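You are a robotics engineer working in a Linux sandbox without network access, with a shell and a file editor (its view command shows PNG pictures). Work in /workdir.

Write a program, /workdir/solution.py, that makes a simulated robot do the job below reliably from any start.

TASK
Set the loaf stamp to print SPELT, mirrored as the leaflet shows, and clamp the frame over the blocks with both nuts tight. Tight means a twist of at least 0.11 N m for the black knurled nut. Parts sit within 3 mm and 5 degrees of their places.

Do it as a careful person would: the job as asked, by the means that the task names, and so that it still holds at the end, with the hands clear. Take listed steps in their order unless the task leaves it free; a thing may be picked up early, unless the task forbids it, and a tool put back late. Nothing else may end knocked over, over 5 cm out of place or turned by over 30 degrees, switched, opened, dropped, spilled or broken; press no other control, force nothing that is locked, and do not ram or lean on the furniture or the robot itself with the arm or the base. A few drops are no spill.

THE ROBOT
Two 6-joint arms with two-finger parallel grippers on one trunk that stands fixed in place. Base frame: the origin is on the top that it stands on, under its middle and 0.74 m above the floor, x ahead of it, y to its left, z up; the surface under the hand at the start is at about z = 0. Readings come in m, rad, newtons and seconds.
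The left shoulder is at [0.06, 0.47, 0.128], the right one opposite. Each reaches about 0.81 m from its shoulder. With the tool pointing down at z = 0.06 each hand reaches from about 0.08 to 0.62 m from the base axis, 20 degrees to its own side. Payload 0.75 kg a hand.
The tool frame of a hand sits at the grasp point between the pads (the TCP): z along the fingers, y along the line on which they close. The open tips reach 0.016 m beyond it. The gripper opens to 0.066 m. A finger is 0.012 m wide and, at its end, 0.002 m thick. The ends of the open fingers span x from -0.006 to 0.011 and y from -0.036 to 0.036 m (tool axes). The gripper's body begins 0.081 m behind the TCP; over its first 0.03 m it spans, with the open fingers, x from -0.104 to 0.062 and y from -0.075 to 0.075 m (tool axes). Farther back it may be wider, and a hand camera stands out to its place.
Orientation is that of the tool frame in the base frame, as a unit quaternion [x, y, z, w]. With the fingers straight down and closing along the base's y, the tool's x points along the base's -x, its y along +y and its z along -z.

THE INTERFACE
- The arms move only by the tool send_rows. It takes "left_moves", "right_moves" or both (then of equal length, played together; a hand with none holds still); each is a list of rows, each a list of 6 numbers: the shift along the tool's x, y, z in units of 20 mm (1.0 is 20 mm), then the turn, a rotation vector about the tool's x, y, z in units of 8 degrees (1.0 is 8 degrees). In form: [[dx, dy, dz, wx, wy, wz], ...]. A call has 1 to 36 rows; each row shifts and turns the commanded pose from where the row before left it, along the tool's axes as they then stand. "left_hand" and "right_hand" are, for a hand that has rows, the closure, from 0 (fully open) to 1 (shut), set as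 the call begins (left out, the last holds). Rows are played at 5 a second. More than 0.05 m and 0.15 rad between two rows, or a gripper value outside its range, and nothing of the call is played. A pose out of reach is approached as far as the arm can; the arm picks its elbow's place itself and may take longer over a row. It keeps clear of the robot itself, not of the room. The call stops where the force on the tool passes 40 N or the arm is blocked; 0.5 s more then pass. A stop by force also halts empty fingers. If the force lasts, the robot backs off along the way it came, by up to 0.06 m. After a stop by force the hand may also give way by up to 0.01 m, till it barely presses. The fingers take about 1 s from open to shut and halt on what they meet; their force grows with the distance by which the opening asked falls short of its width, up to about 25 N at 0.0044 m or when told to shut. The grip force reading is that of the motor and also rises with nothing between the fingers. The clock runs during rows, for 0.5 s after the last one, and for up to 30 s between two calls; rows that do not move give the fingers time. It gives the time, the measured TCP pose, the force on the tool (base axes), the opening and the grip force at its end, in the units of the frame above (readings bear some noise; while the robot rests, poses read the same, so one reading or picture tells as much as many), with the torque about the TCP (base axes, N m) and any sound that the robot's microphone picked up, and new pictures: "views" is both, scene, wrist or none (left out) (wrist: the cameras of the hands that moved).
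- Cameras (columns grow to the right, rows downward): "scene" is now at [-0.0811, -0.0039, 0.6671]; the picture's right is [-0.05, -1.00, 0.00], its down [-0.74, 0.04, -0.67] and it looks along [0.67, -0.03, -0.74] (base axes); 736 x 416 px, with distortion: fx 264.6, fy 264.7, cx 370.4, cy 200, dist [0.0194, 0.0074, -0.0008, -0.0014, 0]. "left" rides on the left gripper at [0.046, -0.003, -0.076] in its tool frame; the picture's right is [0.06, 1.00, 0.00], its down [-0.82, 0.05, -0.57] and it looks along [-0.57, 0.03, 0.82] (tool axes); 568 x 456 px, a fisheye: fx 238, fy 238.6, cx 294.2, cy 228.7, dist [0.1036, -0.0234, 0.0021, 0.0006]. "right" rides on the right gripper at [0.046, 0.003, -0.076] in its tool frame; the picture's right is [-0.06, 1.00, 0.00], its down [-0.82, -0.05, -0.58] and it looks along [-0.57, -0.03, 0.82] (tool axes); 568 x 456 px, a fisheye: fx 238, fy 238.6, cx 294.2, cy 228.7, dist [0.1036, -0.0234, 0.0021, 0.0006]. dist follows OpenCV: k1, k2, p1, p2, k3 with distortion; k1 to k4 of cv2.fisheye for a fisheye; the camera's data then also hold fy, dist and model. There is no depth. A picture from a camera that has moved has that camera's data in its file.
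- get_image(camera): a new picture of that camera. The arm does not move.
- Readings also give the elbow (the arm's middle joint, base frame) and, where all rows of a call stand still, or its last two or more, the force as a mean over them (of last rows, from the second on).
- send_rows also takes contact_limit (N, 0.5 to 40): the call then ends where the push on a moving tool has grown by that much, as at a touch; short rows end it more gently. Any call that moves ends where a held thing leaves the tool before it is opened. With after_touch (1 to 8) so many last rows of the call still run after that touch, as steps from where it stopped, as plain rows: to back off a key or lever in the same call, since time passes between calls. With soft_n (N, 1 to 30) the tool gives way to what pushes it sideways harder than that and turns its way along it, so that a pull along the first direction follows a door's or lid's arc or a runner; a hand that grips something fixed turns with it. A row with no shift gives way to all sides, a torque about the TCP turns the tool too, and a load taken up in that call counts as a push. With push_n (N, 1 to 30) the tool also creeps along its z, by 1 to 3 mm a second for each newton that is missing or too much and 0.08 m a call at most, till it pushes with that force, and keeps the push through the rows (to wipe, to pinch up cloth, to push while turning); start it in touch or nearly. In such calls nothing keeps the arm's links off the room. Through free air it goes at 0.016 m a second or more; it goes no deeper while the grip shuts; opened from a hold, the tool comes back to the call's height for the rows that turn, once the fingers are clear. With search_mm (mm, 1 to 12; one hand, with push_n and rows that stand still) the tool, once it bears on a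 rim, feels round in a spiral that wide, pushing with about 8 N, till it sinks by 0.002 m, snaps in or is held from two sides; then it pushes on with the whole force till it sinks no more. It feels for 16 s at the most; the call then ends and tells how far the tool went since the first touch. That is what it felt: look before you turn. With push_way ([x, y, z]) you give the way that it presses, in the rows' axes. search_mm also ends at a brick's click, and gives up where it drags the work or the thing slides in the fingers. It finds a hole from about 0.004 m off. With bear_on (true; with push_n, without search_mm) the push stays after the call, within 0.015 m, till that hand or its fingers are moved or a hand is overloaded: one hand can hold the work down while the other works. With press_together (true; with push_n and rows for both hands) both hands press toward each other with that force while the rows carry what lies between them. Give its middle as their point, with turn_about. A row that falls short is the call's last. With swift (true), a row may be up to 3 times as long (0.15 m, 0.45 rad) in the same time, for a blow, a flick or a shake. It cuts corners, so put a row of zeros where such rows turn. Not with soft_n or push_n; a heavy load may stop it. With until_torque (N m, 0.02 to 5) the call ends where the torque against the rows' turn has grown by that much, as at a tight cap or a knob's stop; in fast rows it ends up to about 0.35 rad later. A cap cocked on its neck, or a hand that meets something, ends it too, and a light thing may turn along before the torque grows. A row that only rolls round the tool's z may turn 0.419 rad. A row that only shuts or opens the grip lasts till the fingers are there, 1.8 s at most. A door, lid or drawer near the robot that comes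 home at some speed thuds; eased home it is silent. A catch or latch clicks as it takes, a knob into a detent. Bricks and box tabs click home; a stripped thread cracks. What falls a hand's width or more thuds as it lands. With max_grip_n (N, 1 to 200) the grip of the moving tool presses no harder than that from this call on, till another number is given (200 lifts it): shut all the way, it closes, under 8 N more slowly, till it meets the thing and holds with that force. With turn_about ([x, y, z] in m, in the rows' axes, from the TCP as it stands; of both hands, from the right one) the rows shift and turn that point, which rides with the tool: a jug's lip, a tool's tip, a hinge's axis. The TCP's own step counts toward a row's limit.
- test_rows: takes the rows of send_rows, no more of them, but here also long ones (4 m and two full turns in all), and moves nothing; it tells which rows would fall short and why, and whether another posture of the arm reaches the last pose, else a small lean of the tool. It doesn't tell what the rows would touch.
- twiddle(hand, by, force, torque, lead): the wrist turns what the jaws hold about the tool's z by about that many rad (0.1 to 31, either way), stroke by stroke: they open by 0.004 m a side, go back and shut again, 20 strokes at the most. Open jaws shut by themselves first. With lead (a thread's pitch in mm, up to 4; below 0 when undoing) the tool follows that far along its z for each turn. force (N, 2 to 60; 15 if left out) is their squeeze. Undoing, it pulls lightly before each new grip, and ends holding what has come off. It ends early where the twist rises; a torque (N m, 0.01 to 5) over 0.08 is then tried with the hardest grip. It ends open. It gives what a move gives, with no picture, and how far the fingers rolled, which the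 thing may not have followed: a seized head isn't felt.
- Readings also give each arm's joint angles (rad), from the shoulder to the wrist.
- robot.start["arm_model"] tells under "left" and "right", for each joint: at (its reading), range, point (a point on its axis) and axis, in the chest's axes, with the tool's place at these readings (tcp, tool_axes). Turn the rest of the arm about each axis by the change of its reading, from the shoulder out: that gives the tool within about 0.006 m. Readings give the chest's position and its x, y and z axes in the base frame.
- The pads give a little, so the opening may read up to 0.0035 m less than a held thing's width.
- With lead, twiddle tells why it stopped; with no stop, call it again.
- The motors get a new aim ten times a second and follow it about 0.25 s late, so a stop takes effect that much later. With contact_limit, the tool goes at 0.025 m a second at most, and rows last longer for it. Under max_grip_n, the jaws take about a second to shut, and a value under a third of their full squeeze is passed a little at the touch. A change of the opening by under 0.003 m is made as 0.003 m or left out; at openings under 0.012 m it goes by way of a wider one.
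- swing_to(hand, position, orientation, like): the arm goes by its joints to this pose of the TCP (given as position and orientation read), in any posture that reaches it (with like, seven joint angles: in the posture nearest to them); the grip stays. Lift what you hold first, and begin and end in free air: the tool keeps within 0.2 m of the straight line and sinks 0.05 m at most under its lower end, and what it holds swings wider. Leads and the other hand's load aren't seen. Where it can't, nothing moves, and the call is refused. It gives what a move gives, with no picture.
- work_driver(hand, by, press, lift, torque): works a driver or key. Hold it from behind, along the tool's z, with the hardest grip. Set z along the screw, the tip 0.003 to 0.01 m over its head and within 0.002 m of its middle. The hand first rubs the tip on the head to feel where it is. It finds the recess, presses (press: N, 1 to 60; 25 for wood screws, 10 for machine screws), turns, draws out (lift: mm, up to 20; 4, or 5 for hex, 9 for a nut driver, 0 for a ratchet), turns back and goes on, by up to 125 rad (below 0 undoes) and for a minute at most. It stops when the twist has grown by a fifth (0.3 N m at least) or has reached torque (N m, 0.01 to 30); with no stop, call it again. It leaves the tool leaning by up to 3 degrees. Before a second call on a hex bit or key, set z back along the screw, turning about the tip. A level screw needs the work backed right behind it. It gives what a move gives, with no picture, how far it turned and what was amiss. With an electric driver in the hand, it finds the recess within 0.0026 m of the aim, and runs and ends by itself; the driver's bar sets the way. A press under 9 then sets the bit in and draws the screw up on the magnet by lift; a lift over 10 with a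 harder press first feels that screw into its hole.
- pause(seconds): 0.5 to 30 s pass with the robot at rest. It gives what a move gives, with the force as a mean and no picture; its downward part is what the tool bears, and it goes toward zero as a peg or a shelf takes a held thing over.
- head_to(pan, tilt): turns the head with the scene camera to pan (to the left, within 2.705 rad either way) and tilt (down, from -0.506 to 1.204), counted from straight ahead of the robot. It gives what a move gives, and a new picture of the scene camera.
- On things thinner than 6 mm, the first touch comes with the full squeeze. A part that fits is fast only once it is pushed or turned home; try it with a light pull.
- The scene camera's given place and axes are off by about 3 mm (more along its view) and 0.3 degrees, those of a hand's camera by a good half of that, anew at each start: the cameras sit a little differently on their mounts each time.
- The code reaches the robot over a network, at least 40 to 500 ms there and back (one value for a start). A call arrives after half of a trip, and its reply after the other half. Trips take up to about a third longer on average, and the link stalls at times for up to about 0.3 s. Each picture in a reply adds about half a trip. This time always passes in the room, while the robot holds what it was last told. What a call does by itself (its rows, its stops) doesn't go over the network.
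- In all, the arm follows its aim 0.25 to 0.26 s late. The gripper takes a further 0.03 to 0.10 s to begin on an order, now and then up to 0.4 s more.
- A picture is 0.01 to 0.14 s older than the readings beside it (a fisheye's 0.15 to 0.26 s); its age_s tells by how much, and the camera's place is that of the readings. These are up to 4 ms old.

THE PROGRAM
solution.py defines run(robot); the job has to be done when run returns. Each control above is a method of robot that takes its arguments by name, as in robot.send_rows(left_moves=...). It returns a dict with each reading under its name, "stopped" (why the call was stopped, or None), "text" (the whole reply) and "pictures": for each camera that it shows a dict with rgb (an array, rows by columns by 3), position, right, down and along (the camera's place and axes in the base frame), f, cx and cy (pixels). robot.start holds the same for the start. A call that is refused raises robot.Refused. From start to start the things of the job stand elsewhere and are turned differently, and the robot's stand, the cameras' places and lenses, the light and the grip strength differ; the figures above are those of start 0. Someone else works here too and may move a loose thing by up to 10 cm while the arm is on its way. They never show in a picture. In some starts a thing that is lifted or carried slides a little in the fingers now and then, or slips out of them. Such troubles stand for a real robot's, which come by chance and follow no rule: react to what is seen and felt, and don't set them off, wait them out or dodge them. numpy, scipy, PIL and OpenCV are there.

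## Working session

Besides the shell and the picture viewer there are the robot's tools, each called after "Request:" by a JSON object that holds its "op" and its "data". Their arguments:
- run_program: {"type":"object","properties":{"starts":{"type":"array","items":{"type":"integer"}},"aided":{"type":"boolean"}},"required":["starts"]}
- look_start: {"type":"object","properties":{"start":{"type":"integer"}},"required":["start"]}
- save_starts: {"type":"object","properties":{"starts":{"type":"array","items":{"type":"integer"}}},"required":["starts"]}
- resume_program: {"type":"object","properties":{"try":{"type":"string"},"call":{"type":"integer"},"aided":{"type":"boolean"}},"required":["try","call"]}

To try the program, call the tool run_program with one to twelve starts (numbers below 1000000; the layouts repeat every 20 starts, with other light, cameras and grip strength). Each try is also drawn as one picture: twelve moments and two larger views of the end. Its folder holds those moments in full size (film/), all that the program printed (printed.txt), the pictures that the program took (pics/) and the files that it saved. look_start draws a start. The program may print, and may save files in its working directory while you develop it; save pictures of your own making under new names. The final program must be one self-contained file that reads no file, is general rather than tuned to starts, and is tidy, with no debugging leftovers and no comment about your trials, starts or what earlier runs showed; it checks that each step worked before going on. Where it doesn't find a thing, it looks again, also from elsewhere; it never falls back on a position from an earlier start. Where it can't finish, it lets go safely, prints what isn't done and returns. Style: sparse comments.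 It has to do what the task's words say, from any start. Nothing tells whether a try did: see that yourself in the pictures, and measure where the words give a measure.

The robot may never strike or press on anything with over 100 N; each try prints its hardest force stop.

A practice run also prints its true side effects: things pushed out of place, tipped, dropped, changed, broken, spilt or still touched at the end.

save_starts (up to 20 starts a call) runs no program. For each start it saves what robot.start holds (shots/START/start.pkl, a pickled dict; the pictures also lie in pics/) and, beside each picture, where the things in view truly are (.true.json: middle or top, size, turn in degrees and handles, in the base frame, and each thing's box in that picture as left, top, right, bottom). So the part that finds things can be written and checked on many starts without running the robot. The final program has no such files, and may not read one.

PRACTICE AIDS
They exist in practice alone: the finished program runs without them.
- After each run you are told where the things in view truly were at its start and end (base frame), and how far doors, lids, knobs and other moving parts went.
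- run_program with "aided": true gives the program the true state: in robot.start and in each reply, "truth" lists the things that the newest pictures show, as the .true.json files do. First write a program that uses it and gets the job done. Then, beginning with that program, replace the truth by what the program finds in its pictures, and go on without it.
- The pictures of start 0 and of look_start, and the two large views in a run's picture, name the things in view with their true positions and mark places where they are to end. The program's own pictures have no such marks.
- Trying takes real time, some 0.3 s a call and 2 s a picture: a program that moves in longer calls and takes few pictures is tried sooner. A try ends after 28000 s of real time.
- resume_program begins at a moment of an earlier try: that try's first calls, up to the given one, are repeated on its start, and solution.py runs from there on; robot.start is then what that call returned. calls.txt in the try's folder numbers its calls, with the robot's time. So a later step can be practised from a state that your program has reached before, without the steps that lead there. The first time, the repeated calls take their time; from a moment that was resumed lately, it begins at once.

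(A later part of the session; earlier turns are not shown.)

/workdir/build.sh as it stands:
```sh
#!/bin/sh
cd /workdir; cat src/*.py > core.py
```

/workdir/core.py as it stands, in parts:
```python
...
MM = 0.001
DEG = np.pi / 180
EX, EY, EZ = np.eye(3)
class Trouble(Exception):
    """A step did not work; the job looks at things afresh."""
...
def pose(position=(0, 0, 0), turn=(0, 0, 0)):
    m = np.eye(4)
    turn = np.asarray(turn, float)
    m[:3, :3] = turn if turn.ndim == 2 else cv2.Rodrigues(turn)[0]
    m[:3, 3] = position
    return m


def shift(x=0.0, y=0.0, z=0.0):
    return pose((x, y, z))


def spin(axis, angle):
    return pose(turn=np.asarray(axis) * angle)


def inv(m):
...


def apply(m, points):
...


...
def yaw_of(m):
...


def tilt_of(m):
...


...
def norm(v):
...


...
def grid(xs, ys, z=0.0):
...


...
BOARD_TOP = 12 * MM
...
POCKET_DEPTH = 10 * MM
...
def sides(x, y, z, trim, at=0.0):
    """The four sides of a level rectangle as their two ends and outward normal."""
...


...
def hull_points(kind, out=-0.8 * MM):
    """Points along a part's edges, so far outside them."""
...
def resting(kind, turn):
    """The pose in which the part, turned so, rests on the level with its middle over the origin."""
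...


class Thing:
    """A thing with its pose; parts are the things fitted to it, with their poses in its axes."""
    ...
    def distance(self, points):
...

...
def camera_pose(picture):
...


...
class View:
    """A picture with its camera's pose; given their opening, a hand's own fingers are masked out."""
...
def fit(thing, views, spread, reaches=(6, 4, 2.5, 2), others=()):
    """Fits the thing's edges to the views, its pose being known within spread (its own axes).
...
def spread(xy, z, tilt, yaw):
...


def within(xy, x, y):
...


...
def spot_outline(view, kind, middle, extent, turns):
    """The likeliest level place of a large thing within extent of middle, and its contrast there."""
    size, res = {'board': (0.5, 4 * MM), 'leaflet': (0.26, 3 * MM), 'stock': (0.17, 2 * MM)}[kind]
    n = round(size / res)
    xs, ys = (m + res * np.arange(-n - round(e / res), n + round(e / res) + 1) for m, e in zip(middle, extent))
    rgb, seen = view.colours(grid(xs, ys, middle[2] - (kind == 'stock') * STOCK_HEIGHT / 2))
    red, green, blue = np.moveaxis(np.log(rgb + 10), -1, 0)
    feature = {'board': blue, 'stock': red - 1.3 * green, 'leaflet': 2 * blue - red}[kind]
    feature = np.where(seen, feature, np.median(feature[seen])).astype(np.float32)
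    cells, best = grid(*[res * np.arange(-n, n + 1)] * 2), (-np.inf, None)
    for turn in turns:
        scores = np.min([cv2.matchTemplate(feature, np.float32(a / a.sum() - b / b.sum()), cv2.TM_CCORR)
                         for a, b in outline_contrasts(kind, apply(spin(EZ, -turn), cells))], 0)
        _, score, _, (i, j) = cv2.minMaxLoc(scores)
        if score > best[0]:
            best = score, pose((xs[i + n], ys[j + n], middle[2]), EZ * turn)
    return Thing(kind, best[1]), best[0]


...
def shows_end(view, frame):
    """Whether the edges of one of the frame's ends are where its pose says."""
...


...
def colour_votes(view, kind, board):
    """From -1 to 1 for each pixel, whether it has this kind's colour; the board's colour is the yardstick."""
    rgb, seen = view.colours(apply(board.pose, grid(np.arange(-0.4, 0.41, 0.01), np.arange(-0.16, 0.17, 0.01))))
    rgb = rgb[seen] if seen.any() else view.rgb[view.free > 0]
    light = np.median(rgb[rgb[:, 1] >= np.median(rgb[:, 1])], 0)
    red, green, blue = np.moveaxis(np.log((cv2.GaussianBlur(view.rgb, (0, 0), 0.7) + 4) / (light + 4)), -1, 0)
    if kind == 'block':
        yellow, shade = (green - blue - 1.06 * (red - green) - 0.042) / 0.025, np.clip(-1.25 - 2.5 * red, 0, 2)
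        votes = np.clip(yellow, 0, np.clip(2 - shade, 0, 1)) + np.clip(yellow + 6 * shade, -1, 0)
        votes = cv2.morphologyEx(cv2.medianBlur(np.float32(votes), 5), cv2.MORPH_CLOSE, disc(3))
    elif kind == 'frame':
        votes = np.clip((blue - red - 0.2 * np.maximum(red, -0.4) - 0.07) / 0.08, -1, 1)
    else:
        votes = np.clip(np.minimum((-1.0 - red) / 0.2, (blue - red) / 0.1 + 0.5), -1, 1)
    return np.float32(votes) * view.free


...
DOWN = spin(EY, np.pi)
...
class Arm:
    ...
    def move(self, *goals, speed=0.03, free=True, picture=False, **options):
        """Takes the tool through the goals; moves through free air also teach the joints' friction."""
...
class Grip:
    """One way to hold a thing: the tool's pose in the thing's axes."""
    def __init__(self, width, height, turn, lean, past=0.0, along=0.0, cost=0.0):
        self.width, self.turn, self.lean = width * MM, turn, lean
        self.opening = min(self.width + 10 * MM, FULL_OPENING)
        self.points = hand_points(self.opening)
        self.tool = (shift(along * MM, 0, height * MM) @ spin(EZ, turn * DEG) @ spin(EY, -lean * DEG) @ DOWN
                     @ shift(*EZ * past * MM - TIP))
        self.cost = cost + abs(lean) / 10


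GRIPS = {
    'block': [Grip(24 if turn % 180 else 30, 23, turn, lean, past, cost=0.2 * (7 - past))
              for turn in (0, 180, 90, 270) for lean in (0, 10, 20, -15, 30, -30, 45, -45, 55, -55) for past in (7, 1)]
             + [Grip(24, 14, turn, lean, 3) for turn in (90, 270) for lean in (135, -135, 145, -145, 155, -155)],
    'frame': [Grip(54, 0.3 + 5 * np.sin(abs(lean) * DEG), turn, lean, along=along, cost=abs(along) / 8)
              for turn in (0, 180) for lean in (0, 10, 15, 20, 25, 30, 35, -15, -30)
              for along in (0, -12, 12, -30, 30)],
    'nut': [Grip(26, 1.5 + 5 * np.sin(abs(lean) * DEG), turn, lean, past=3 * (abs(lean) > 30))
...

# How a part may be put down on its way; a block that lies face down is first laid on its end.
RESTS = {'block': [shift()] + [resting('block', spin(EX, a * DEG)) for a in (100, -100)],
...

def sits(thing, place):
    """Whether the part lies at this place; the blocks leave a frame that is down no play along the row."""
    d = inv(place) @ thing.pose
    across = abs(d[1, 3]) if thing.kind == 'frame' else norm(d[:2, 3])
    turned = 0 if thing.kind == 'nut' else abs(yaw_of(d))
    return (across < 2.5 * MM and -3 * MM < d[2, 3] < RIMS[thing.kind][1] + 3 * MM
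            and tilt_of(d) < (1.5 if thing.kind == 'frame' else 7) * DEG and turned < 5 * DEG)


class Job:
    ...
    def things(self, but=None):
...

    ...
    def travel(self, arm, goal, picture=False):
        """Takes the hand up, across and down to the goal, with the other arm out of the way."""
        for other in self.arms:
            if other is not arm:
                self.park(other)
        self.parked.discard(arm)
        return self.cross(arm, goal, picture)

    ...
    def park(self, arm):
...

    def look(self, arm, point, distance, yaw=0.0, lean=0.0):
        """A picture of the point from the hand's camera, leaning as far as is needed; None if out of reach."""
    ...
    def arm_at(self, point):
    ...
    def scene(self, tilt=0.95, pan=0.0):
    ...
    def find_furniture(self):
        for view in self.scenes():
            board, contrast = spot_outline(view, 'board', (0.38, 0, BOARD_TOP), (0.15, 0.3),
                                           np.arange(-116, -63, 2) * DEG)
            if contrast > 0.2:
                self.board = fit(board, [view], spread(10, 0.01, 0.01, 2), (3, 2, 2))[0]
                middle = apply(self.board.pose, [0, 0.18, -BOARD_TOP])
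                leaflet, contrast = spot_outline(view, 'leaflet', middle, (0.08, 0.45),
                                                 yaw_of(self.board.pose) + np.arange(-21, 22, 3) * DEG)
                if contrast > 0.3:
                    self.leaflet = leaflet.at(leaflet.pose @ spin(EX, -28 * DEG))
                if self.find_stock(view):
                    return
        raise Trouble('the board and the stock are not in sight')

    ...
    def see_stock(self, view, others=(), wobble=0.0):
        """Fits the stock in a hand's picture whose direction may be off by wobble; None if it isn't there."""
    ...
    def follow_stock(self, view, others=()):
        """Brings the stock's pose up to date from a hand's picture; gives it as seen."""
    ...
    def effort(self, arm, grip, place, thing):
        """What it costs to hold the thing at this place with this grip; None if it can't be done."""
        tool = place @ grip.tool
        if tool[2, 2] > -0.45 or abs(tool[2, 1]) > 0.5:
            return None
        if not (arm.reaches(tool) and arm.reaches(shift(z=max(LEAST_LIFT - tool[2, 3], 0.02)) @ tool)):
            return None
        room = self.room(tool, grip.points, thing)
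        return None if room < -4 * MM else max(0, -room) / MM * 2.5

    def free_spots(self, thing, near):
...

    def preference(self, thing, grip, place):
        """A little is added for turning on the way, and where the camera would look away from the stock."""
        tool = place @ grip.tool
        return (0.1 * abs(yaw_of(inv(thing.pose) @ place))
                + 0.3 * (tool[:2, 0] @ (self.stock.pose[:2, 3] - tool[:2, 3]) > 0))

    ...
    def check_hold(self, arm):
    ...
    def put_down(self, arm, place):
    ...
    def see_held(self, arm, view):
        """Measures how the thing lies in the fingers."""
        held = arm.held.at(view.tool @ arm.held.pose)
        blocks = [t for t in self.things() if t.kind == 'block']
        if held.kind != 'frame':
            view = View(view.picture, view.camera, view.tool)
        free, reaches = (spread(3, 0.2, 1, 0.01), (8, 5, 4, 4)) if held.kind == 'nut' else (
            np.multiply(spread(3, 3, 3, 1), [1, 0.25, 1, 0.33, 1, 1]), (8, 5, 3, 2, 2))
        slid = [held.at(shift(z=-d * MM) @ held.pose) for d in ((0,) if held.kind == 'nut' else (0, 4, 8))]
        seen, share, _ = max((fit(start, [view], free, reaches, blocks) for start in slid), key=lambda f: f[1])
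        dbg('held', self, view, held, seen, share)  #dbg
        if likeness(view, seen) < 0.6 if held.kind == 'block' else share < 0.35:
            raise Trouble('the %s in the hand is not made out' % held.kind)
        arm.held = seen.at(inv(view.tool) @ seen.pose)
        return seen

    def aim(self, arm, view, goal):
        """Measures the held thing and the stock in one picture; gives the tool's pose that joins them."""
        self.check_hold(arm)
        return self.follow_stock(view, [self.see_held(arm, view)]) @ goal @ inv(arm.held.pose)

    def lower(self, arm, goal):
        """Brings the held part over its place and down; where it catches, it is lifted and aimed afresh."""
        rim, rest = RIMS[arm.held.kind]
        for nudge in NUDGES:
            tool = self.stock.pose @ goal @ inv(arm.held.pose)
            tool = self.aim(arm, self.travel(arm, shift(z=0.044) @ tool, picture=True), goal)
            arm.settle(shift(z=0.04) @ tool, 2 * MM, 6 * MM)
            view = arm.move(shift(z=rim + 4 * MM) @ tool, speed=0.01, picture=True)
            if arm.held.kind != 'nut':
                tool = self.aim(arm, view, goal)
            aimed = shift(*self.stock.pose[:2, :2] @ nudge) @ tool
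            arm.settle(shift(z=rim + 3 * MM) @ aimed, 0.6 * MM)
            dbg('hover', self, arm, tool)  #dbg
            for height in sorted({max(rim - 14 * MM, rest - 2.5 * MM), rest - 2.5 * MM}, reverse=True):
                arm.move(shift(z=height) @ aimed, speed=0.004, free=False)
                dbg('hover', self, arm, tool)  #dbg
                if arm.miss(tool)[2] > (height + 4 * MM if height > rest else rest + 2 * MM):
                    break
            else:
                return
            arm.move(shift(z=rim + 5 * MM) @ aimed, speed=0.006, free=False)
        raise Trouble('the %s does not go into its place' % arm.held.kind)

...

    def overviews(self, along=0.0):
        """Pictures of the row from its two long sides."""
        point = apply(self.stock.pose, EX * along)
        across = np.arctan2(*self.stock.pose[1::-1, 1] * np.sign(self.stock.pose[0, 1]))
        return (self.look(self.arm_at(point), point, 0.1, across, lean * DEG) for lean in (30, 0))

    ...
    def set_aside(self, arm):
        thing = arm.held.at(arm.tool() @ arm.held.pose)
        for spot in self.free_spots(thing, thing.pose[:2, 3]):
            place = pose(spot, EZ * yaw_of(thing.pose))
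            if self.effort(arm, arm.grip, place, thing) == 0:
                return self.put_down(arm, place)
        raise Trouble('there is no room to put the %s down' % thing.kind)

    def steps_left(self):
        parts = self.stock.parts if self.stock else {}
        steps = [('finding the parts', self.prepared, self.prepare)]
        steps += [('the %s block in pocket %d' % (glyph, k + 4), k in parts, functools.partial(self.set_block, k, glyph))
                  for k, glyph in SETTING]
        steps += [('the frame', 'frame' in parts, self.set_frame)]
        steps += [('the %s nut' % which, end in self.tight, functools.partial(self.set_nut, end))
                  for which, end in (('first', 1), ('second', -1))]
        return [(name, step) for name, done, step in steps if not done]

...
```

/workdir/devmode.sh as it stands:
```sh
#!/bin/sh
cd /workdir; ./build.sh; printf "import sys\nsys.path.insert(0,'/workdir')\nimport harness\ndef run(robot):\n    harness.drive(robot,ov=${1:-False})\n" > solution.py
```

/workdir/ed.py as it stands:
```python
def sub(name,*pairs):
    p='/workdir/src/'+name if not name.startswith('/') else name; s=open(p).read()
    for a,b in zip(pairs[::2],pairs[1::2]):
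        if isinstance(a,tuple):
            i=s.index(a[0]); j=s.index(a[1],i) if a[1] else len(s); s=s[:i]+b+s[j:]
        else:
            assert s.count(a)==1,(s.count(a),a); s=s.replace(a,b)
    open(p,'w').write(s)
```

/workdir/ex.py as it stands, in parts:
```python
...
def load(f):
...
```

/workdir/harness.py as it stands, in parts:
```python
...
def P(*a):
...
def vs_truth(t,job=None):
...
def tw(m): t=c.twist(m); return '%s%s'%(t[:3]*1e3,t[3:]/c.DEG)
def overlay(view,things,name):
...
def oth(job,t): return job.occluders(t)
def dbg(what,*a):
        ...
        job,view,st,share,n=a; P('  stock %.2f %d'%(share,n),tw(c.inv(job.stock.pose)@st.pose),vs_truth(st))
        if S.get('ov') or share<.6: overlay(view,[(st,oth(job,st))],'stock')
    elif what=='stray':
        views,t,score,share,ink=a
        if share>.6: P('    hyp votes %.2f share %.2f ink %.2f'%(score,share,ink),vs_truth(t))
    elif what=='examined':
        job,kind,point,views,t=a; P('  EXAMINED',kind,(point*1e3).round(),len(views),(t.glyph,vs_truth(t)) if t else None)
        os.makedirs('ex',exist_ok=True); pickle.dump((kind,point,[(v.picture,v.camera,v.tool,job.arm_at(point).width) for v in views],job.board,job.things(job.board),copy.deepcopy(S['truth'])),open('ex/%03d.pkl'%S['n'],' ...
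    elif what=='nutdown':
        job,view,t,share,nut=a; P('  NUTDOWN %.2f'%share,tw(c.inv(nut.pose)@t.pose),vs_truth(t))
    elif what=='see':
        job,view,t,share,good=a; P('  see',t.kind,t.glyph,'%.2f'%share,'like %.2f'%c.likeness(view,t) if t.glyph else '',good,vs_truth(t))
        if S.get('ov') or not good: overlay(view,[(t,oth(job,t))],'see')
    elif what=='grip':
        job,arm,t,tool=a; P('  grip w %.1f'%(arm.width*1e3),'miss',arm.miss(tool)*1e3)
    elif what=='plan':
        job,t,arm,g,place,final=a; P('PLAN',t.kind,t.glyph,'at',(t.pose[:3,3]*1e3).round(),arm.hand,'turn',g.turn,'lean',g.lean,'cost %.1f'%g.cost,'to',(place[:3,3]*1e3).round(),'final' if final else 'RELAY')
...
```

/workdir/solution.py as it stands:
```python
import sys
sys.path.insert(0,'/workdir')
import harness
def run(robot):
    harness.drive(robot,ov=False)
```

View /tmp/m.png

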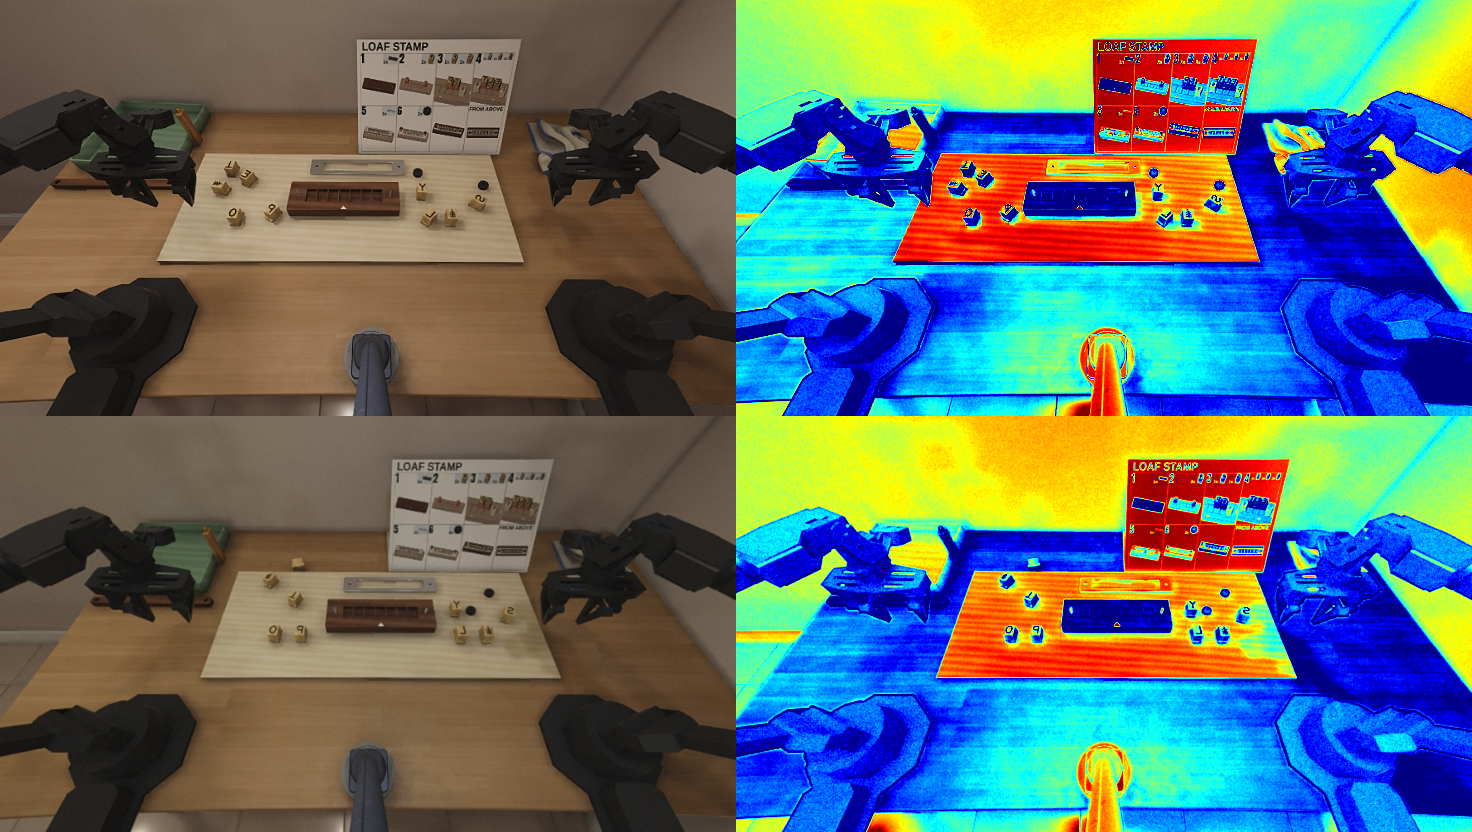

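```bash
cd /workdir && cat > lf.py <<'EOF'
import glob,json,cv2,numpy as np,core as c,pickle
from core import *
def scene_pics():
    for r in sorted(glob.glob('runs/02[1-9]*')+glob.glob('runs/0[3-9]*')):
        fs=sorted(glob.glob(r+'/pics/*scene.png'))
        if len(fs)>1:
            p=json.load(open(fs[1][:-4]+'.json')); p['rgb']=cv2.imread(fs[1])[...,::-1].copy(); yield r,p
if __name__=='__main__':
  for r,p in scene_pics():
    view=View(p,camera_pose(p))
    board,cb=spot_outline(view,'board',(0.38,0,BOARD_TOP),(0.15,0.3),np.arange(-116,-63,2)*DEG)
    board=fit(board,[view],spread(10,.01,.01,2),(3,2,2))[0]
    middle=apply(board.pose,[0,0.2,-BOARD_TOP])
    L,cl=spot_outline(view,'leaflet',middle,(0.05,0.45),yaw_of(board.pose)+np.arange(-20,21,2)*DEG)
    print(r[5:],'%.2f'%cb,'leaflet %.2f'%cl,(apply(inv(board.pose),L.pose[:3,3])*1e3).round(),round((yaw_of(L.pose)-yaw_of(board.pose))/DEG))
EOF
python3 - <<'EOF'
from ed import sub
sub('d_spot.py',"'leaflet': 2 * blue - red}","'leaflet': blue - red}")
EOF
./build.sh; python3 lf.py; python3 - <<'EOF'
import json,glob
for s in range(20):
    t=json.load(open(glob.glob('shots/%d/pics/*scene*.true.json'%s)[0])); t=t if isinstance(t,list) else t.get('things',t)
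    d={x['name']:x for x in t}
    b=d['loaf stamp board']['centre']; l=d.get('loaf stamp leaflet',{}).get('centre'); print(s,b[:2],l and [round(l[0]-b[0],3),round(l[1]-b[1],3)],d.get('loaf stamp leaflet',{}).get('yaw'),end=' | ')
EOF
```

```text
021_start1 0.52 leaflet 0.22 [240. 179. -12.] -2
021_start2 0.44 leaflet 0.22 [237. 180. -12.] -2
022_start2 0.44 leaflet 0.22 [237. 180. -12.] -2
023_start10 0.50 leaflet 0.26 [243. 172. -12.] -2
023_start12 0.50 leaflet 0.24 [240. 172. -12.] -2
023_start13 0.56 leaflet 0.23 [243. 174. -12.] -2
023_start4 0.59 leaflet 0.25 [225. 179. -12.] -2
023_start5 0.49 leaflet 0.23 [213. 182. -12.] -2
023_start6 0.48 leaflet 0.23 [243. 177. -12.] -2
023_start7 0.50 leaflet 0.24 [246. 173. -12.] 0
023_start8 0.46 leaflet 0.23 [231. 176. -12.] 0
025_start14 0.50 leaflet 0.24 [240. 175. -12.] -2
025_start16 0.48 leaflet 0.22 [240. 177. -12.] -2
025_start17 0.50 leaflet 0.24 [243. 173. -12.] -2
025_start19 0.59 leaflet 0.24 [243. 177. -12.] -2
026_start0 0.51 leaflet 0.22 [240. 179. -12.] -2
026_start11 0.52 leaflet 0.25 [243. 174. -12.] -2
026_start13 0.56 leaflet 0.23 [243. 174. -12.] -2
026_start15 0.52 leaflet 0.24 [243. 171. -12.] -2
0 [0.37, 0.07] [0.275, -0.24] -90.0 | 1 [0.37, 0.07] [0.275, -0.24] -90.0 | 2 [0.37, 0.07] [0.275, -0.24] -90.0 | 3 [0.37, 0.07] [0.275, -0.24] -90.0 | 4 [0.37, 0.07] [0.277, -0.223] -90.0 | 5 [0.37, 0.17] [0.279, -0.215] -90.0 | 6 [0.37, 0.07] [0.275, -0.24] -90.0 | 7 [0.37, 0.07] [0.278, -0.241] -90.0 | 8 [0.37, 0.12] [0.276, -0.228] -90.0 | 9 [0.37, 0.07] [0.275, -0.24] -90.0 | 10 [0.37, 0.07] [0.275, -0.24] -90.0 | 11 [0.37, 0.07] [0.275, -0.24] -90.0 | 12 [0.37, 0.07] [0.275, -0.24] -90.0 | 13 [0.37, 0.07] [0.275, -0.24] -90.0 | 14 [0.37, 0.17] [0.275, -0.24] -90.0 | 15 [0.37, -0.03] [0.275, -0.24] -90.0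 | 16 [0.37, 0.12] [0.275, -0.24] -90.0 | 17 [0.37, 0.07] [0.275, -0.24] -90.0 | 18 [0.37, 0.12] [0.275, -0.24] -90.0 | 19 [0.37, 0.07] [0.275, -0.24] -90.0 | 
```

```bash
cd /workdir && python3 - <<'EOF'
from ed import sub
sub('d_stray.py',"""        votes = np.clip(yellow, 0, np.clip(2 - shade, 0, 1))""","""        yellow -= cv2.medianBlur(np.uint8(np.clip(yellow + 1.2, 0, 2) * 100), 121) / 100  # shadows are yellowish too
        votes = np.clip(yellow, 0, np.clip(2 - shade, 0, 1))""")
sub('f_job.py',"        self.cost = cost + abs(lean) / 10\n","        self.cost = cost\n",
("GRIPS = {","    'frame': [Grip(54"),'''GRIPS = {
    'block': [Grip(24 if turn % 180 else 30, 23, turn, lean, past, cost=0.2 * (7 - past))
              for turn in (0, 180, 90, 270) for lean in (0, 10, 20, -15, 30, -30, 45, -45, 55, -55) for past in (7, 1)]
             + [Grip(width, height, turn + half, lean * sign, 3) for half in (0, 180) for sign in (-1, 1)
                for width, height, turn, leans in ((24, 20, 90, (70, 90, 110)), (24, 14, 90, (135, 145, 155)),
                                                   (30, 24, 0, (70, 90)), (38, 7, 0, (110, 135))) for lean in leans],
''',("# How a part may be put down","def sits("),'''# How a block may lie on its way to standing upright: on an end or on a side.
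LYING = [resting('block', spin(axis, angle * DEG)) for axis, angle in ((EX, 100), (EX, -100), (EY, 90), (EY, -90))]
RELAY_COST = 2.8


''',
"""            if other is not arm:
                self.park(other)""","""            if other is not arm and not other.held:
                self.park(other)""",
"""                middle = apply(self.board.pose, [0, 0.18, -BOARD_TOP])
                leaflet, contrast = spot_outline(view, 'leaflet', middle, (0.08, 0.45),
                                                 yaw_of(self.board.pose) + np.arange(-21, 22, 3) * DEG)
                if contrast > 0.3:""","""                middle = apply(self.board.pose, [0, 0.2, -BOARD_TOP])
                leaflet, contrast = spot_outline(view, 'leaflet', middle, (0.05, 0.45),
                                                 yaw_of(self.board.pose) + np.arange(-20, 21, 2) * DEG)
                if contrast > 0.12:""",
("        return None if room < -4 * MM","    def preference("),'''        return None if room < -4 * MM else max(0, -room) / MM * 2.5 + tilt_of(DOWN @ tool) / (20 * DEG) + grip.cost / 2

    def holds(self, thing, place, ways):
        """Those of the ways, each an arm and a grip, in which the thing can be held at this place, with their costs."""
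        costs = {way: self.effort(*way, place, thing) for way in ways}
        return {way: cost for way, cost in costs.items() if cost is not None}

    def free_places(self, thing, turn, near):
        """Places on the board with room for the thing when it is turned so, the nearest first."""
        cells = apply(self.board.pose, grid(np.arange(-0.36, 0.37, 0.02), np.arange(-0.135, 0.14, 0.02)).reshape(-1, 3))
        points = apply(turn, hull_points(thing.kind)[::3]) + cells[:, None]
        room = np.min([t.distance(points) for t in self.things(thing) if t is not self.board], (0, 2))
        cells = cells[(room > 25 * MM) & within(apply(inv(self.board.pose), points), 0.405, 0.16).all(1)]
        return [shift(*cell) @ turn for cell in cells[np.argsort(norm(cells[:, :2] - near))]]

    def stopovers(self, thing, rests):
        turns = [spin(EZ, yaw_of(self.board.pose) + a * DEG) @ rest for rest in rests for a in range(0, 360, 45)]
        return [place for turn in turns for y in (0, 0.18, -0.18) for place in self.free_places(thing, turn, (0.26, y))[:1]]

    def plan(self, thing, goals, fits):
        """The arm, grip and place of the next move, and whether that place is one of the goals."""
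        def cheapest(takes, puts):
            moves = [(takes[way] + cost + self.preference(thing, way[1], place), *way, place)
                     for place, holds in puts for way, cost in holds.items() if way in takes]
            return min(moves, key=lambda move: move[0], default=(np.inf,))

        def relay(takes):
            return cheapest(takes, [(place, {way: cost + rest + RELAY_COST
                                             for way, cost in self.holds(thing, place, takes).items()})
                                    for place, rest in onward if rest < np.inf])

        ways = list(itertools.product(self.arms, GRIPS[thing.kind]))
        takes = self.holds(thing, thing.pose, ways)
        puts = [(goal, self.holds(thing, goal, [w for w in ways if fits(*w, goal @ w[1].tool)])) for goal in goals]
        last = {way: cost for _, holds in puts for way, cost in holds.items()}
        if not takes or not last:
            raise Trouble('the %s cannot be reached' % thing.kind)
        direct = cheapest(takes, puts if thing.glyph or thing.kind != 'block' else [])
        if direct[0] < min(takes.values()) + min(last.values()) + RELAY_COST:
            return *direct[1:], True
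        onward = [(place, cheapest(self.holds(thing, place, last), puts)[0]) for place in self.stopovers(thing, [shift()])]
        best = min(direct, relay(takes), key=lambda move: move[0])
        if best[0] < np.inf:
            return *best[1:], best is direct
        firsts = [cheapest(takes, [(place, self.holds(thing, place, takes))])
                  for place in self.stopovers(thing, LYING if thing.kind == 'block' else [])]
        for first in sorted(firsts, key=lambda move: move[0]):
            if first[0] < np.inf and relay(self.holds(thing, first[3], ways))[0] < 30:
                return *first[1:], False
        raise Trouble('there is no way to bring the %s to its place' % thing.kind)

''',
("        for spot in self.free_spots(thing, thing.pose[:2, 3]):","    def steps_left("),'''        turns = [spin(EZ, yaw_of(thing.pose) + turn * DEG) for turn in (0, 30, -30, 90, -90)]
        for place in (place for turn in turns for place in self.free_places(thing, turn, thing.pose[:2, 3])):
            if self.effort(arm, arm.grip, place, thing) is not None and self.room(place @ arm.grip.tool, arm.grip.points) > -MM:
                return self.put_down(arm, place)
        raise Trouble('there is no room to put the %s down' % thing.kind)

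''',
"""            np.multiply(spread(3, 3, 3, 1), [1, 0.25, 1, 0.33, 1, 1]), (8, 5, 3, 2, 2))""",
"""            np.multiply(spread(3, 3, 3, 1), [0.1 if held.kind == 'frame' else 1, 0.25, 1, 0.33, 1, 1]), (8, 5, 3, 2, 2))""",
("    def aim(self","    def lower("),'''    def aim(self, arm, view, goal):
        """Measures the held thing and the stock in one picture; gives the tool's pose that joins them."""
        self.check_hold(arm)
        return self.follow_stock(view, [self.see_held(arm, view)]) @ goal @ inv(arm.held.pose)

    def see_frame_end(self, arm, view):
        """The hand that holds the frame can't see how far along the row it is, so the other one looks."""
        other = self.arms[arm is self.arms[0]]
        frame = arm.held.at(view.tool @ arm.held.pose)
        stock = self.follow_stock(view, [frame])
        for side in filter(None, self.overviews(0.22 * other.side * np.sign(stock[1, 0]), other)):
            seen = self.see_stock(side, [frame], 1.5 * DEG)
            if seen:
                start = frame.at(seen.pose @ inv(stock) @ frame.pose)
                found = fit(start, [side], [5 * MM] + spread(0.5, 0.5, 0.2, 0.2)[1:], (10, 7, 4, 2, 2))[0]
                dbg('side', self, side, start, found, seen)  #dbg
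                if shows_end(side, found):
                    arm.held.pose = arm.held.pose @ shift((inv(start.pose) @ found.pose)[0, 3])
                    return

''',"""            if arm.held.kind != 'nut':
                tool = self.aim(arm, view, goal)
""","""            if arm.held.kind == 'frame':
                self.see_frame_end(arm, view)
            if arm.held.kind != 'nut':
                tool = self.aim(arm, view, goal)
""","def overviews(self, along=0.0):","def overviews(self, along=0.0, arm=None):",
'"""Pictures of the row from its two long sides."""','"""Pictures of the row from its near side and from above."""',
"self.look(self.arm_at(point), point, 0.1, across, lean * DEG)","self.look(arm or self.arm_at(point), point, 0.1, across, lean * DEG)")
sub('/workdir/harness.py',"    elif what=='nutdown':","""    elif what=='side':
        job,view,start,t,st=a; P('  SIDE',c.shows_end(view,t),tw(c.inv(start.pose)@t.pose),vs_truth(t),vs_truth(st)); overlay(view,[(t,[]),(st,oth(job,st)+[t])],'side')
    elif what=='nutdown':""")
EOF
./build.sh; cat > pl.py <<'EOF'
import pickle,sys,time,numpy as np,harness as H,core as c
from core import *
job=pickle.load(open('runs/026_start15/ck/6.pkl','rb'))
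goal=job.stock.pose@shift(0,0,-POCKET_DEPTH); fits=lambda _, grip, __: grip.turn % 180 == 0 and 0 <= grip.lean <= 30
def chain(t):
    out=''
    for i in range(4):
        t0=time.time()
        try: arm,g,place,final=job.plan(t,[goal],fits)
        except Trouble as e: return out+' FAIL %s'%e
        out+=' %s%d/%d->(%d,%d)t%d %.0fs'%(arm.hand[0],g.turn,g.lean,place[0,3]*1e3,place[1,3]*1e3,tilt_of(place)/DEG,time.time()-t0)
        if final: return out
        t=t.at(place)
        if tilt_of(place)<.1: t.glyph='E'
    return out+' LOOP'
for at in ((.569,.217,0),(.25,-.2,.012)):
  for name,rest in (('end',LYING[0]),('side',LYING[2]),('down',resting('block',spin(EX,np.pi)))):
    for yaw in (0,90,180,270)[:2 if name=='down' else 4]:
        print(at,name,yaw,chain(Thing('block',pose(at,EZ*(yaw+20)*DEG)@rest)),flush=True)
EOF
time python3 pl.py
```

```text
Traceback (most recent call last):
  File "/workdir/pl.py", line 19, in <module>
    print(at,name,yaw,chain(Thing('block',pose(at,EZ*(yaw+20)*DEG)@rest)),flush=True)
    ~~~~~^^^^^^^^^^^^^^^^^^^^^^^^^^^^^^^^^^^^^^^^^^^^^^^^^^^^^^^^^^^^^^^^^^^^^^^^^^^^
TypeError: <lambda>() got an unexpected keyword argument 'flush'

real	0m8.921s
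user	0m8.955s
sys	0m0.139s
```

```bash
cd /workdir && sed -i 's/,flush=True//' pl.py && export OMP_NUM_THREADS=1 OPENBLAS_NUM_THREADS=1; (python3 ex.py 0 $(ls runs/025_*/ex/*.pkl | grep -v "17/ex/144\|027") runs/024_start0/ex/164.pkl runs/026_start15/ex/{106,161}.pkl > /tmp/exall.txt &) ; time timeout 570 python3 -u pl.py;  grep -c ' OK ' /tmp/exall.txt; grep BAD /tmp/exall.txt
```

```text
(0.569, 0.217, 0) end 0  l90/-110->(268,9)t100 8s r90/-45->(255,-183)t0 3s r0/0->(365,-25)t0 1s
(0.569, 0.217, 0) end 90  l90/-110->(255,-20)t100 9s l270/55->(256,-3)t0 3s r0/0->(365,-25)t0 1s
(0.569, 0.217, 0) end 180  l90/-45->(255,-183)t0 3s r0/0->(365,-25)t0 1s
(0.569, 0.217, 0) end 270  l90/-90->(273,-3)t100 8s l270/55->(256,-3)t0 4s r0/0->(365,-25)t0 1s
(0.569, 0.217, 0) side 0  l0/110->(256,14)t90 7s r180/-45->(255,-183)t0 4s r0/0->(365,-25)t0 1s
(0.569, 0.217, 0) side 90  l0/55->(256,-3)t0 4s r0/0->(365,-25)t0 1s
(0.569, 0.217, 0) side 180  l180/-45->(255,-183)t0 4s r0/0->(365,-25)t0 1s
(0.569, 0.217, 0) side 270  l0/110->(256,14)t90 7s r180/-45->(255,-183)t0 3s r0/0->(365,-25)t0 1s
(0.569, 0.217, 0) down 0  l90/145->(269,189)t100 10s l270/-45->(255,-183)t0 5s r0/0->(365,-25)t0 1s
(0.569, 0.217, 0) down 90  l0/-135->(239,177)t90 11s l0/-45->(255,-183)t0 3s r0/0->(365,-25)t0 1s
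(0.25, -0.2, 0.012) end 0  r90/-90->(268,9)t100 10s r90/-45->(255,-183)t0 4s r0/0->(365,-25)t0 1s
(0.25, -0.2, 0.012) end 90  r90/-90->(255,-20)t100 9s l270/55->(256,-3)t0 3s r0/0->(365,-25)t0 1s
(0.25, -0.2, 0.012) end 180  r90/-45->(255,-183)t0 4s r0/0->(365,-25)t0 1s
(0.25, -0.2, 0.012) end 270  r90/-90->(273,-3)t100 8s l270/55->(256,-3)t0 4s r0/0->(365,-25)t0 1s
(0.25, -0.2, 0.012) side 0  r180/-90->(242,-170)t90 8s r0/55->(256,-3)t0 3s r0/0->(365,-25)t0 1s
(0.25, -0.2, 0.012) side 90  r0/55->(256,-3)t0 4s r0/0->(365,-25)t0 1s
(0.25, -0.2, 0.012) side 180  r0/55->(256,-3)t0 3s r0/0->(365,-25)t0 1s
(0.25, -0.2, 0.012) side 270  r0/90->(256,14)t90 8s r180/-45->(255,-183)t0 3s r0/0->(365,-25)t0 1s
(0.25, -0.2, 0.012) down 0  r90/135->(267,-195)t100 9s l270/-45->(255,-183)t0 4s r0/0->(365,-25)t0 1s
(0.25, -0.2, 0.012) down 90  r90/145->(267,-195)t100 9s l270/-45->(255,-183)t0 4s r0/0->(365,-25)t0 1s
0
real	3m30.513s
user	2m25.075s
sys	0m1.279s
```

```bash
cd /workdir && while pgrep -f ex.py >/dev/null; do sleep 3; done; grep -c ' OK ' /tmp/exall.txt; grep BAD /tmp/exall.txt; ./devmode.sh
```

```text
35
25_14/054 block 4 22s BAD None letter-o  d[ 0. -0. -0.] yaw 0 tilt 27/38 0.66 0.66 0.74 | true at [] 
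25_16/083 block 4 37s BAD None None  | true at [28, 106] 0.74 0.27 0.18
25_19/056 block 4 20s BAD None None  | true at [] 
26_15/106 block 4 4s BAD None None  | true at [] 
```

Request:
{"op": "run_program", "data": {"starts": [11,15,13], "aided": true}}

```text
start 11: the program ran to its end; ended at 1227 s after 402 calls; force stops 0; side effects: none; picture: runs/027_start11/film.png
truly, at the start (base frame, m): walnut stamp stock middle [0.365, 0.07, 0.038], turned -90.0 degrees; letter-p block middle [0.31, 0.27, 0.031], turned -90.0 degrees; wheat-ear block middle [0.379, 0.397, 0.031], turned 178.0 degrees; letter-t block middle [0.58, 0.231, 0.017], turned -98.0 degrees; letter-l block middle [0.327, -0.284, 0.03], turned 39.0 degrees; wheat-ear block middle [0.325, -0.113, 0.031], turned 39.0 degrees; letter-s block middle [0.362, -0.168, 0.031], turned 90.0 degrees; letter-e block middle [0.464, 0.388, 0.03], turned -46.0 degrees; keeper frame middle [0.485, 0.04, 0.016], turned -90.0 degrees; black knurled nut middle [0.47, -0.271, 0.019], turned 93.0 degrees; black knurled nut middle [0.441, -0.196, 0.019], turned -11.0 degrees; letter-y block middle [0.39, -0.13, 0.031], turned -94.0 degrees; loaf stamp board middle [0.37, 0.07, 0.006], turned -90.0 degrees; letter-o block middle [0.31, 0.335, 0.031], turned -93.0 degrees; loaf stamp leaflet middle [0.645, -0.17, 0.133], turned -90.0 degrees
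truly, at the end (base frame, m): walnut stamp stock middle [0.365, 0.07, 0.038], turned -90.0 degrees; letter-p block middle [0.366, 0.042, 0.053], turned -90.0 degrees; wheat-ear block middle [0.365, 0.154, 0.053], turned -90.0 degrees; letter-t block middle [0.366, 0.126, 0.052], turned -90.0 degrees; letter-l block middle [0.366, 0.098, 0.052], turned -90.0 degrees; wheat-ear block middle [0.366, -0.014, 0.053], turned -90.0 degrees; letter-s block middle [0.366, 0.014, 0.053], turned 90.0 degrees; letter-e block middle [0.366, 0.07, 0.052], turned -90.0 degrees; keeper frame middle [0.366, 0.069, 0.048], turned -90.0 degrees; black knurled nut middle [0.365, 0.186, 0.058], turned 77.0 degrees; black knurled nut middle [0.366, -0.046, 0.058], turned -20.0 degrees; letter-o block middle [0.31, 0.335, 0.031], turned -93.0 degrees; letter-y block middle [0.39, -0.13, 0.031], turned -94.0 degrees; loaf stamp board middle [0.37, 0.07, 0.006], turned -90.0 degrees; napkin middle [0.548, -0.566, 0.026], its own corners [[0.475, -0.494, 0.001], [0.531, -0.618, 0.001], [0.5, -0.659, 0.01], [0.69, -0.5, 0.003]], 23% lying open; dark trug handle middle [0.425, 0.69, 0.008], turned -90.0 degrees
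The stamp is set and clamped.
calls 402 t 1226.8 cpu 87 10:29 9:45 8:57 7:69 6:82 5:93 4:115 3:177 2:198 1:299 0:401

start 15: the program ran to its end; ended at 1213 s after 405 calls; force stops 0; side effects: none; picture: runs/027_start15/film.png
truly, at the start (base frame, m): walnut stamp stock middle [0.365, -0.03, 0.038], turned -90.0 degrees; letter-p block middle [0.31, 0.17, 0.031], turned -90.0 degrees; wheat-ear block middle [0.489, 0.28, 0.031], turned 61.0 degrees; letter-t block middle [0.421, 0.201, 0.03], turned 67.0 degrees; letter-l block middle [0.31, -0.23, 0.03], turned -88.0 degrees; wheat-ear block middle [0.31, -0.295, 0.031], turned 88.0 degrees; letter-s block middle [0.371, -0.365, 0.031], turned -111.0 degrees; letter-e block middle [0.569, 0.217, 0.012], turned -152.0 degrees; keeper frame middle [0.485, -0.06, 0.016], turned -90.0 degrees; black knurled nut middle [0.391, -0.275, 0.019], turned -3.0 degrees; black knurled nut middle [0.454, -0.339, 0.019], turned 163.0 degrees; dark trug handle middle [0.425, 0.59, 0.008], turned -90.0 degrees; letter-y block middle [0.39, -0.23, 0.031], turned -94.0 degrees; trug middle [0.591, 0.597, 0.065], turned -90.0 degrees; loaf stamp leaflet middle [0.645, -0.27, 0.133], turned -90.0 degrees; loaf stamp board middle [0.37, -0.03, 0.006], turned -90.0 degrees
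truly, at the end (base frame, m): walnut stamp stock middle [0.365, -0.031, 0.038], turned -90.0 degrees; letter-p block middle [0.365, -0.059, 0.053], turned -91.0 degrees; wheat-ear block middle [0.366, 0.053, 0.053], turned -90.0 degrees; letter-t block middle [0.365, 0.025, 0.052], turned -90.0 degrees; letter-l block middle [0.365, -0.003, 0.052], turned -91.0 degrees; wheat-ear block middle [0.364, -0.115, 0.053], turned -90.0 degrees; letter-s block middle [0.364, -0.087, 0.053], turned -91.0 degrees; letter-e block middle [0.365, -0.031, 0.052], turned -91.0 degrees; keeper frame middle [0.365, -0.032, 0.048], turned -91.0 degrees; black knurled nut middle [0.364, -0.147, 0.058], turned -14.0 degrees; black knurled nut middle [0.366, 0.085, 0.058], turned 136.0 degrees; letter-o block middle [0.31, 0.235, 0.031], turned -93.0 degrees; letter-y block middle [0.39, -0.23, 0.031], turned -94.0 degrees; dark trug handle middle [0.425, 0.59, 0.008], turned -90.0 degrees; loaf stamp leaflet middle [0.645, -0.27, 0.133], turned -90.0 degrees; loaf stamp board middle [0.37, -0.03, 0.006], turned -90.0 degrees
the nut is not where it was
The stamp is set and clamped.
calls 405 t 1212.5 cpu 83 10:27 9:41 8:56 7:66 6:79 5:134 4:151 3:164 2:183 1:289 0:404

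start 13: the program ran to its end; ended at 1050 s after 382 calls; force stops 0; side effects: none; picture: runs/027_start13/film.png
truly, at the start (base frame, m): walnut stamp stock middle [0.365, 0.07, 0.038], turned -90.0 degrees; letter-p block middle [0.323, 0.247, 0.031], turned -121.0 degrees; wheat-ear block middle [0.399, 0.397, 0.031], turned -12.0 degrees; letter-t block middle [0.466, 0.386, 0.03], turned 88.0 degrees; letter-l block middle [0.31, -0.142, 0.03], turned -132.0 degrees; wheat-ear block middle [0.31, -0.195, 0.031], turned 88.0 degrees; letter-s block middle [0.355, -0.271, 0.031], turned -39.0 degrees; letter-e block middle [0.432, 0.333, 0.03], turned -116.0 degrees; keeper frame middle [0.485, 0.04, 0.016], turned -90.0 degrees; black knurled nut middle [0.419, -0.301, 0.019], turned 141.0 degrees; black knurled nut middle [0.463, -0.128, 0.019], turned -60.0 degrees; loaf stamp board middle [0.37, 0.07, 0.006], turned -90.0 degrees; letter-y block middle [0.39, -0.13, 0.031], turned -94.0 degrees; letter-o block middle [0.31, 0.335, 0.031], turned -93.0 degrees; loaf stamp leaflet middle [0.645, -0.17, 0.133], turned -90.0 degrees
truly, at the end (base frame, m): walnut stamp stock middle [0.366, 0.069, 0.038], turned -90.0 degrees; letter-p block middle [0.366, 0.041, 0.053], turned -90.0 degrees; wheat-ear block middle [0.366, 0.153, 0.053], turned -90.0 degrees; letter-t block middle [0.366, 0.125, 0.052], turned -90.0 degrees; letter-l block middle [0.366, 0.097, 0.052], turned -90.0 degrees; wheat-ear block middle [0.366, -0.014, 0.053], turned -90.0 degrees; letter-s block middle [0.366, 0.014, 0.053], turned -90.0 degrees; letter-e block middle [0.366, 0.069, 0.052], turned -90.0 degrees; keeper frame middle [0.366, 0.069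, 0.048], turned -90.0 degrees; black knurled nut middle [0.366, 0.185, 0.058], turned 127.0 degrees; black knurled nut middle [0.365, -0.047, 0.058], turned -72.0 degrees; letter-o block middle [0.31, 0.335, 0.031], turned -93.0 degrees; letter-y block middle [0.39, -0.13, 0.031], turned -94.0 degrees; loaf stamp board middle [0.37, 0.07, 0.006], turned -90.0 degrees; napkin middle [0.548, -0.566, 0.026], its own corners [[0.475, -0.494, 0.001], [0.531, -0.617, 0.001], [0.5, -0.658, 0.01], [0.69, -0.5, 0.003]], 23% lying open; dark trug handle middle [0.425, 0.69, 0.008], turned -90.0 degrees
The stamp is set and clamped.
calls 382 t 1050.3 cpu 44 10:29 9:40 8:55 7:78 6:92 5:103 4:130 3:145 2:162 1:270 0:381
```

```bash
cd /workdir && cp -r src src_v2b && ls && wc -l src/*.py && cat final.sh devmode.sh build.sh && ls runs | tail -8
```

```text
__pycache__
bk.py
bk2.py
build.sh
cal3.py
ch2.py
ch3.py
chroma.py
core.py
dev.py
dev_solution.py
devmode.sh
droptest.py
ed.py
ex.py
exall.sh
exz.py
final.sh
fing.py
fr.py
gains.py
geo.py
gl.py
good_v1.py
harness.py
hid.pkl
lf.py
mont.py
mv.py
ov.py
pics
pl.py
plot.py
replay
rr.py
runs
sc.py
shots
show.sh
solution.py
sp.py
src
src_v1
src_v2a
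src_v2b
start0
t1.py
t2.py
t3.py
t4.py
v1.py
vis0.py
  101 src/a_geometry.py
  220 src/b_parts.py
  133 src/c_vision.py
  137 src/d_spot.py
  151 src/d_stray.py
  217 src/e_arm.py
  666 src/f_job.py
 1625 total
#!/bin/sh
# builds the self-contained solution.py
cd /workdir; ./build.sh; grep -v '#dbg$' core.py > solution.py; python3 -m pyflakes solution.py 2>/dev/null; python3 -c "import solution"; wc -l solution.py
#!/bin/sh
cd /workdir; ./build.sh; printf "import sys\nsys.path.insert(0,'/workdir')\nimport harness\ndef run(robot):\n    harness.drive(robot,ov=${1:-False})\n" > solution.py
#!/bin/sh
cd /workdir; cat src/*.py > core.py
025_start19
026_start0
026_start11
026_start13
026_start15
027_start11
027_start13
027_start15
```

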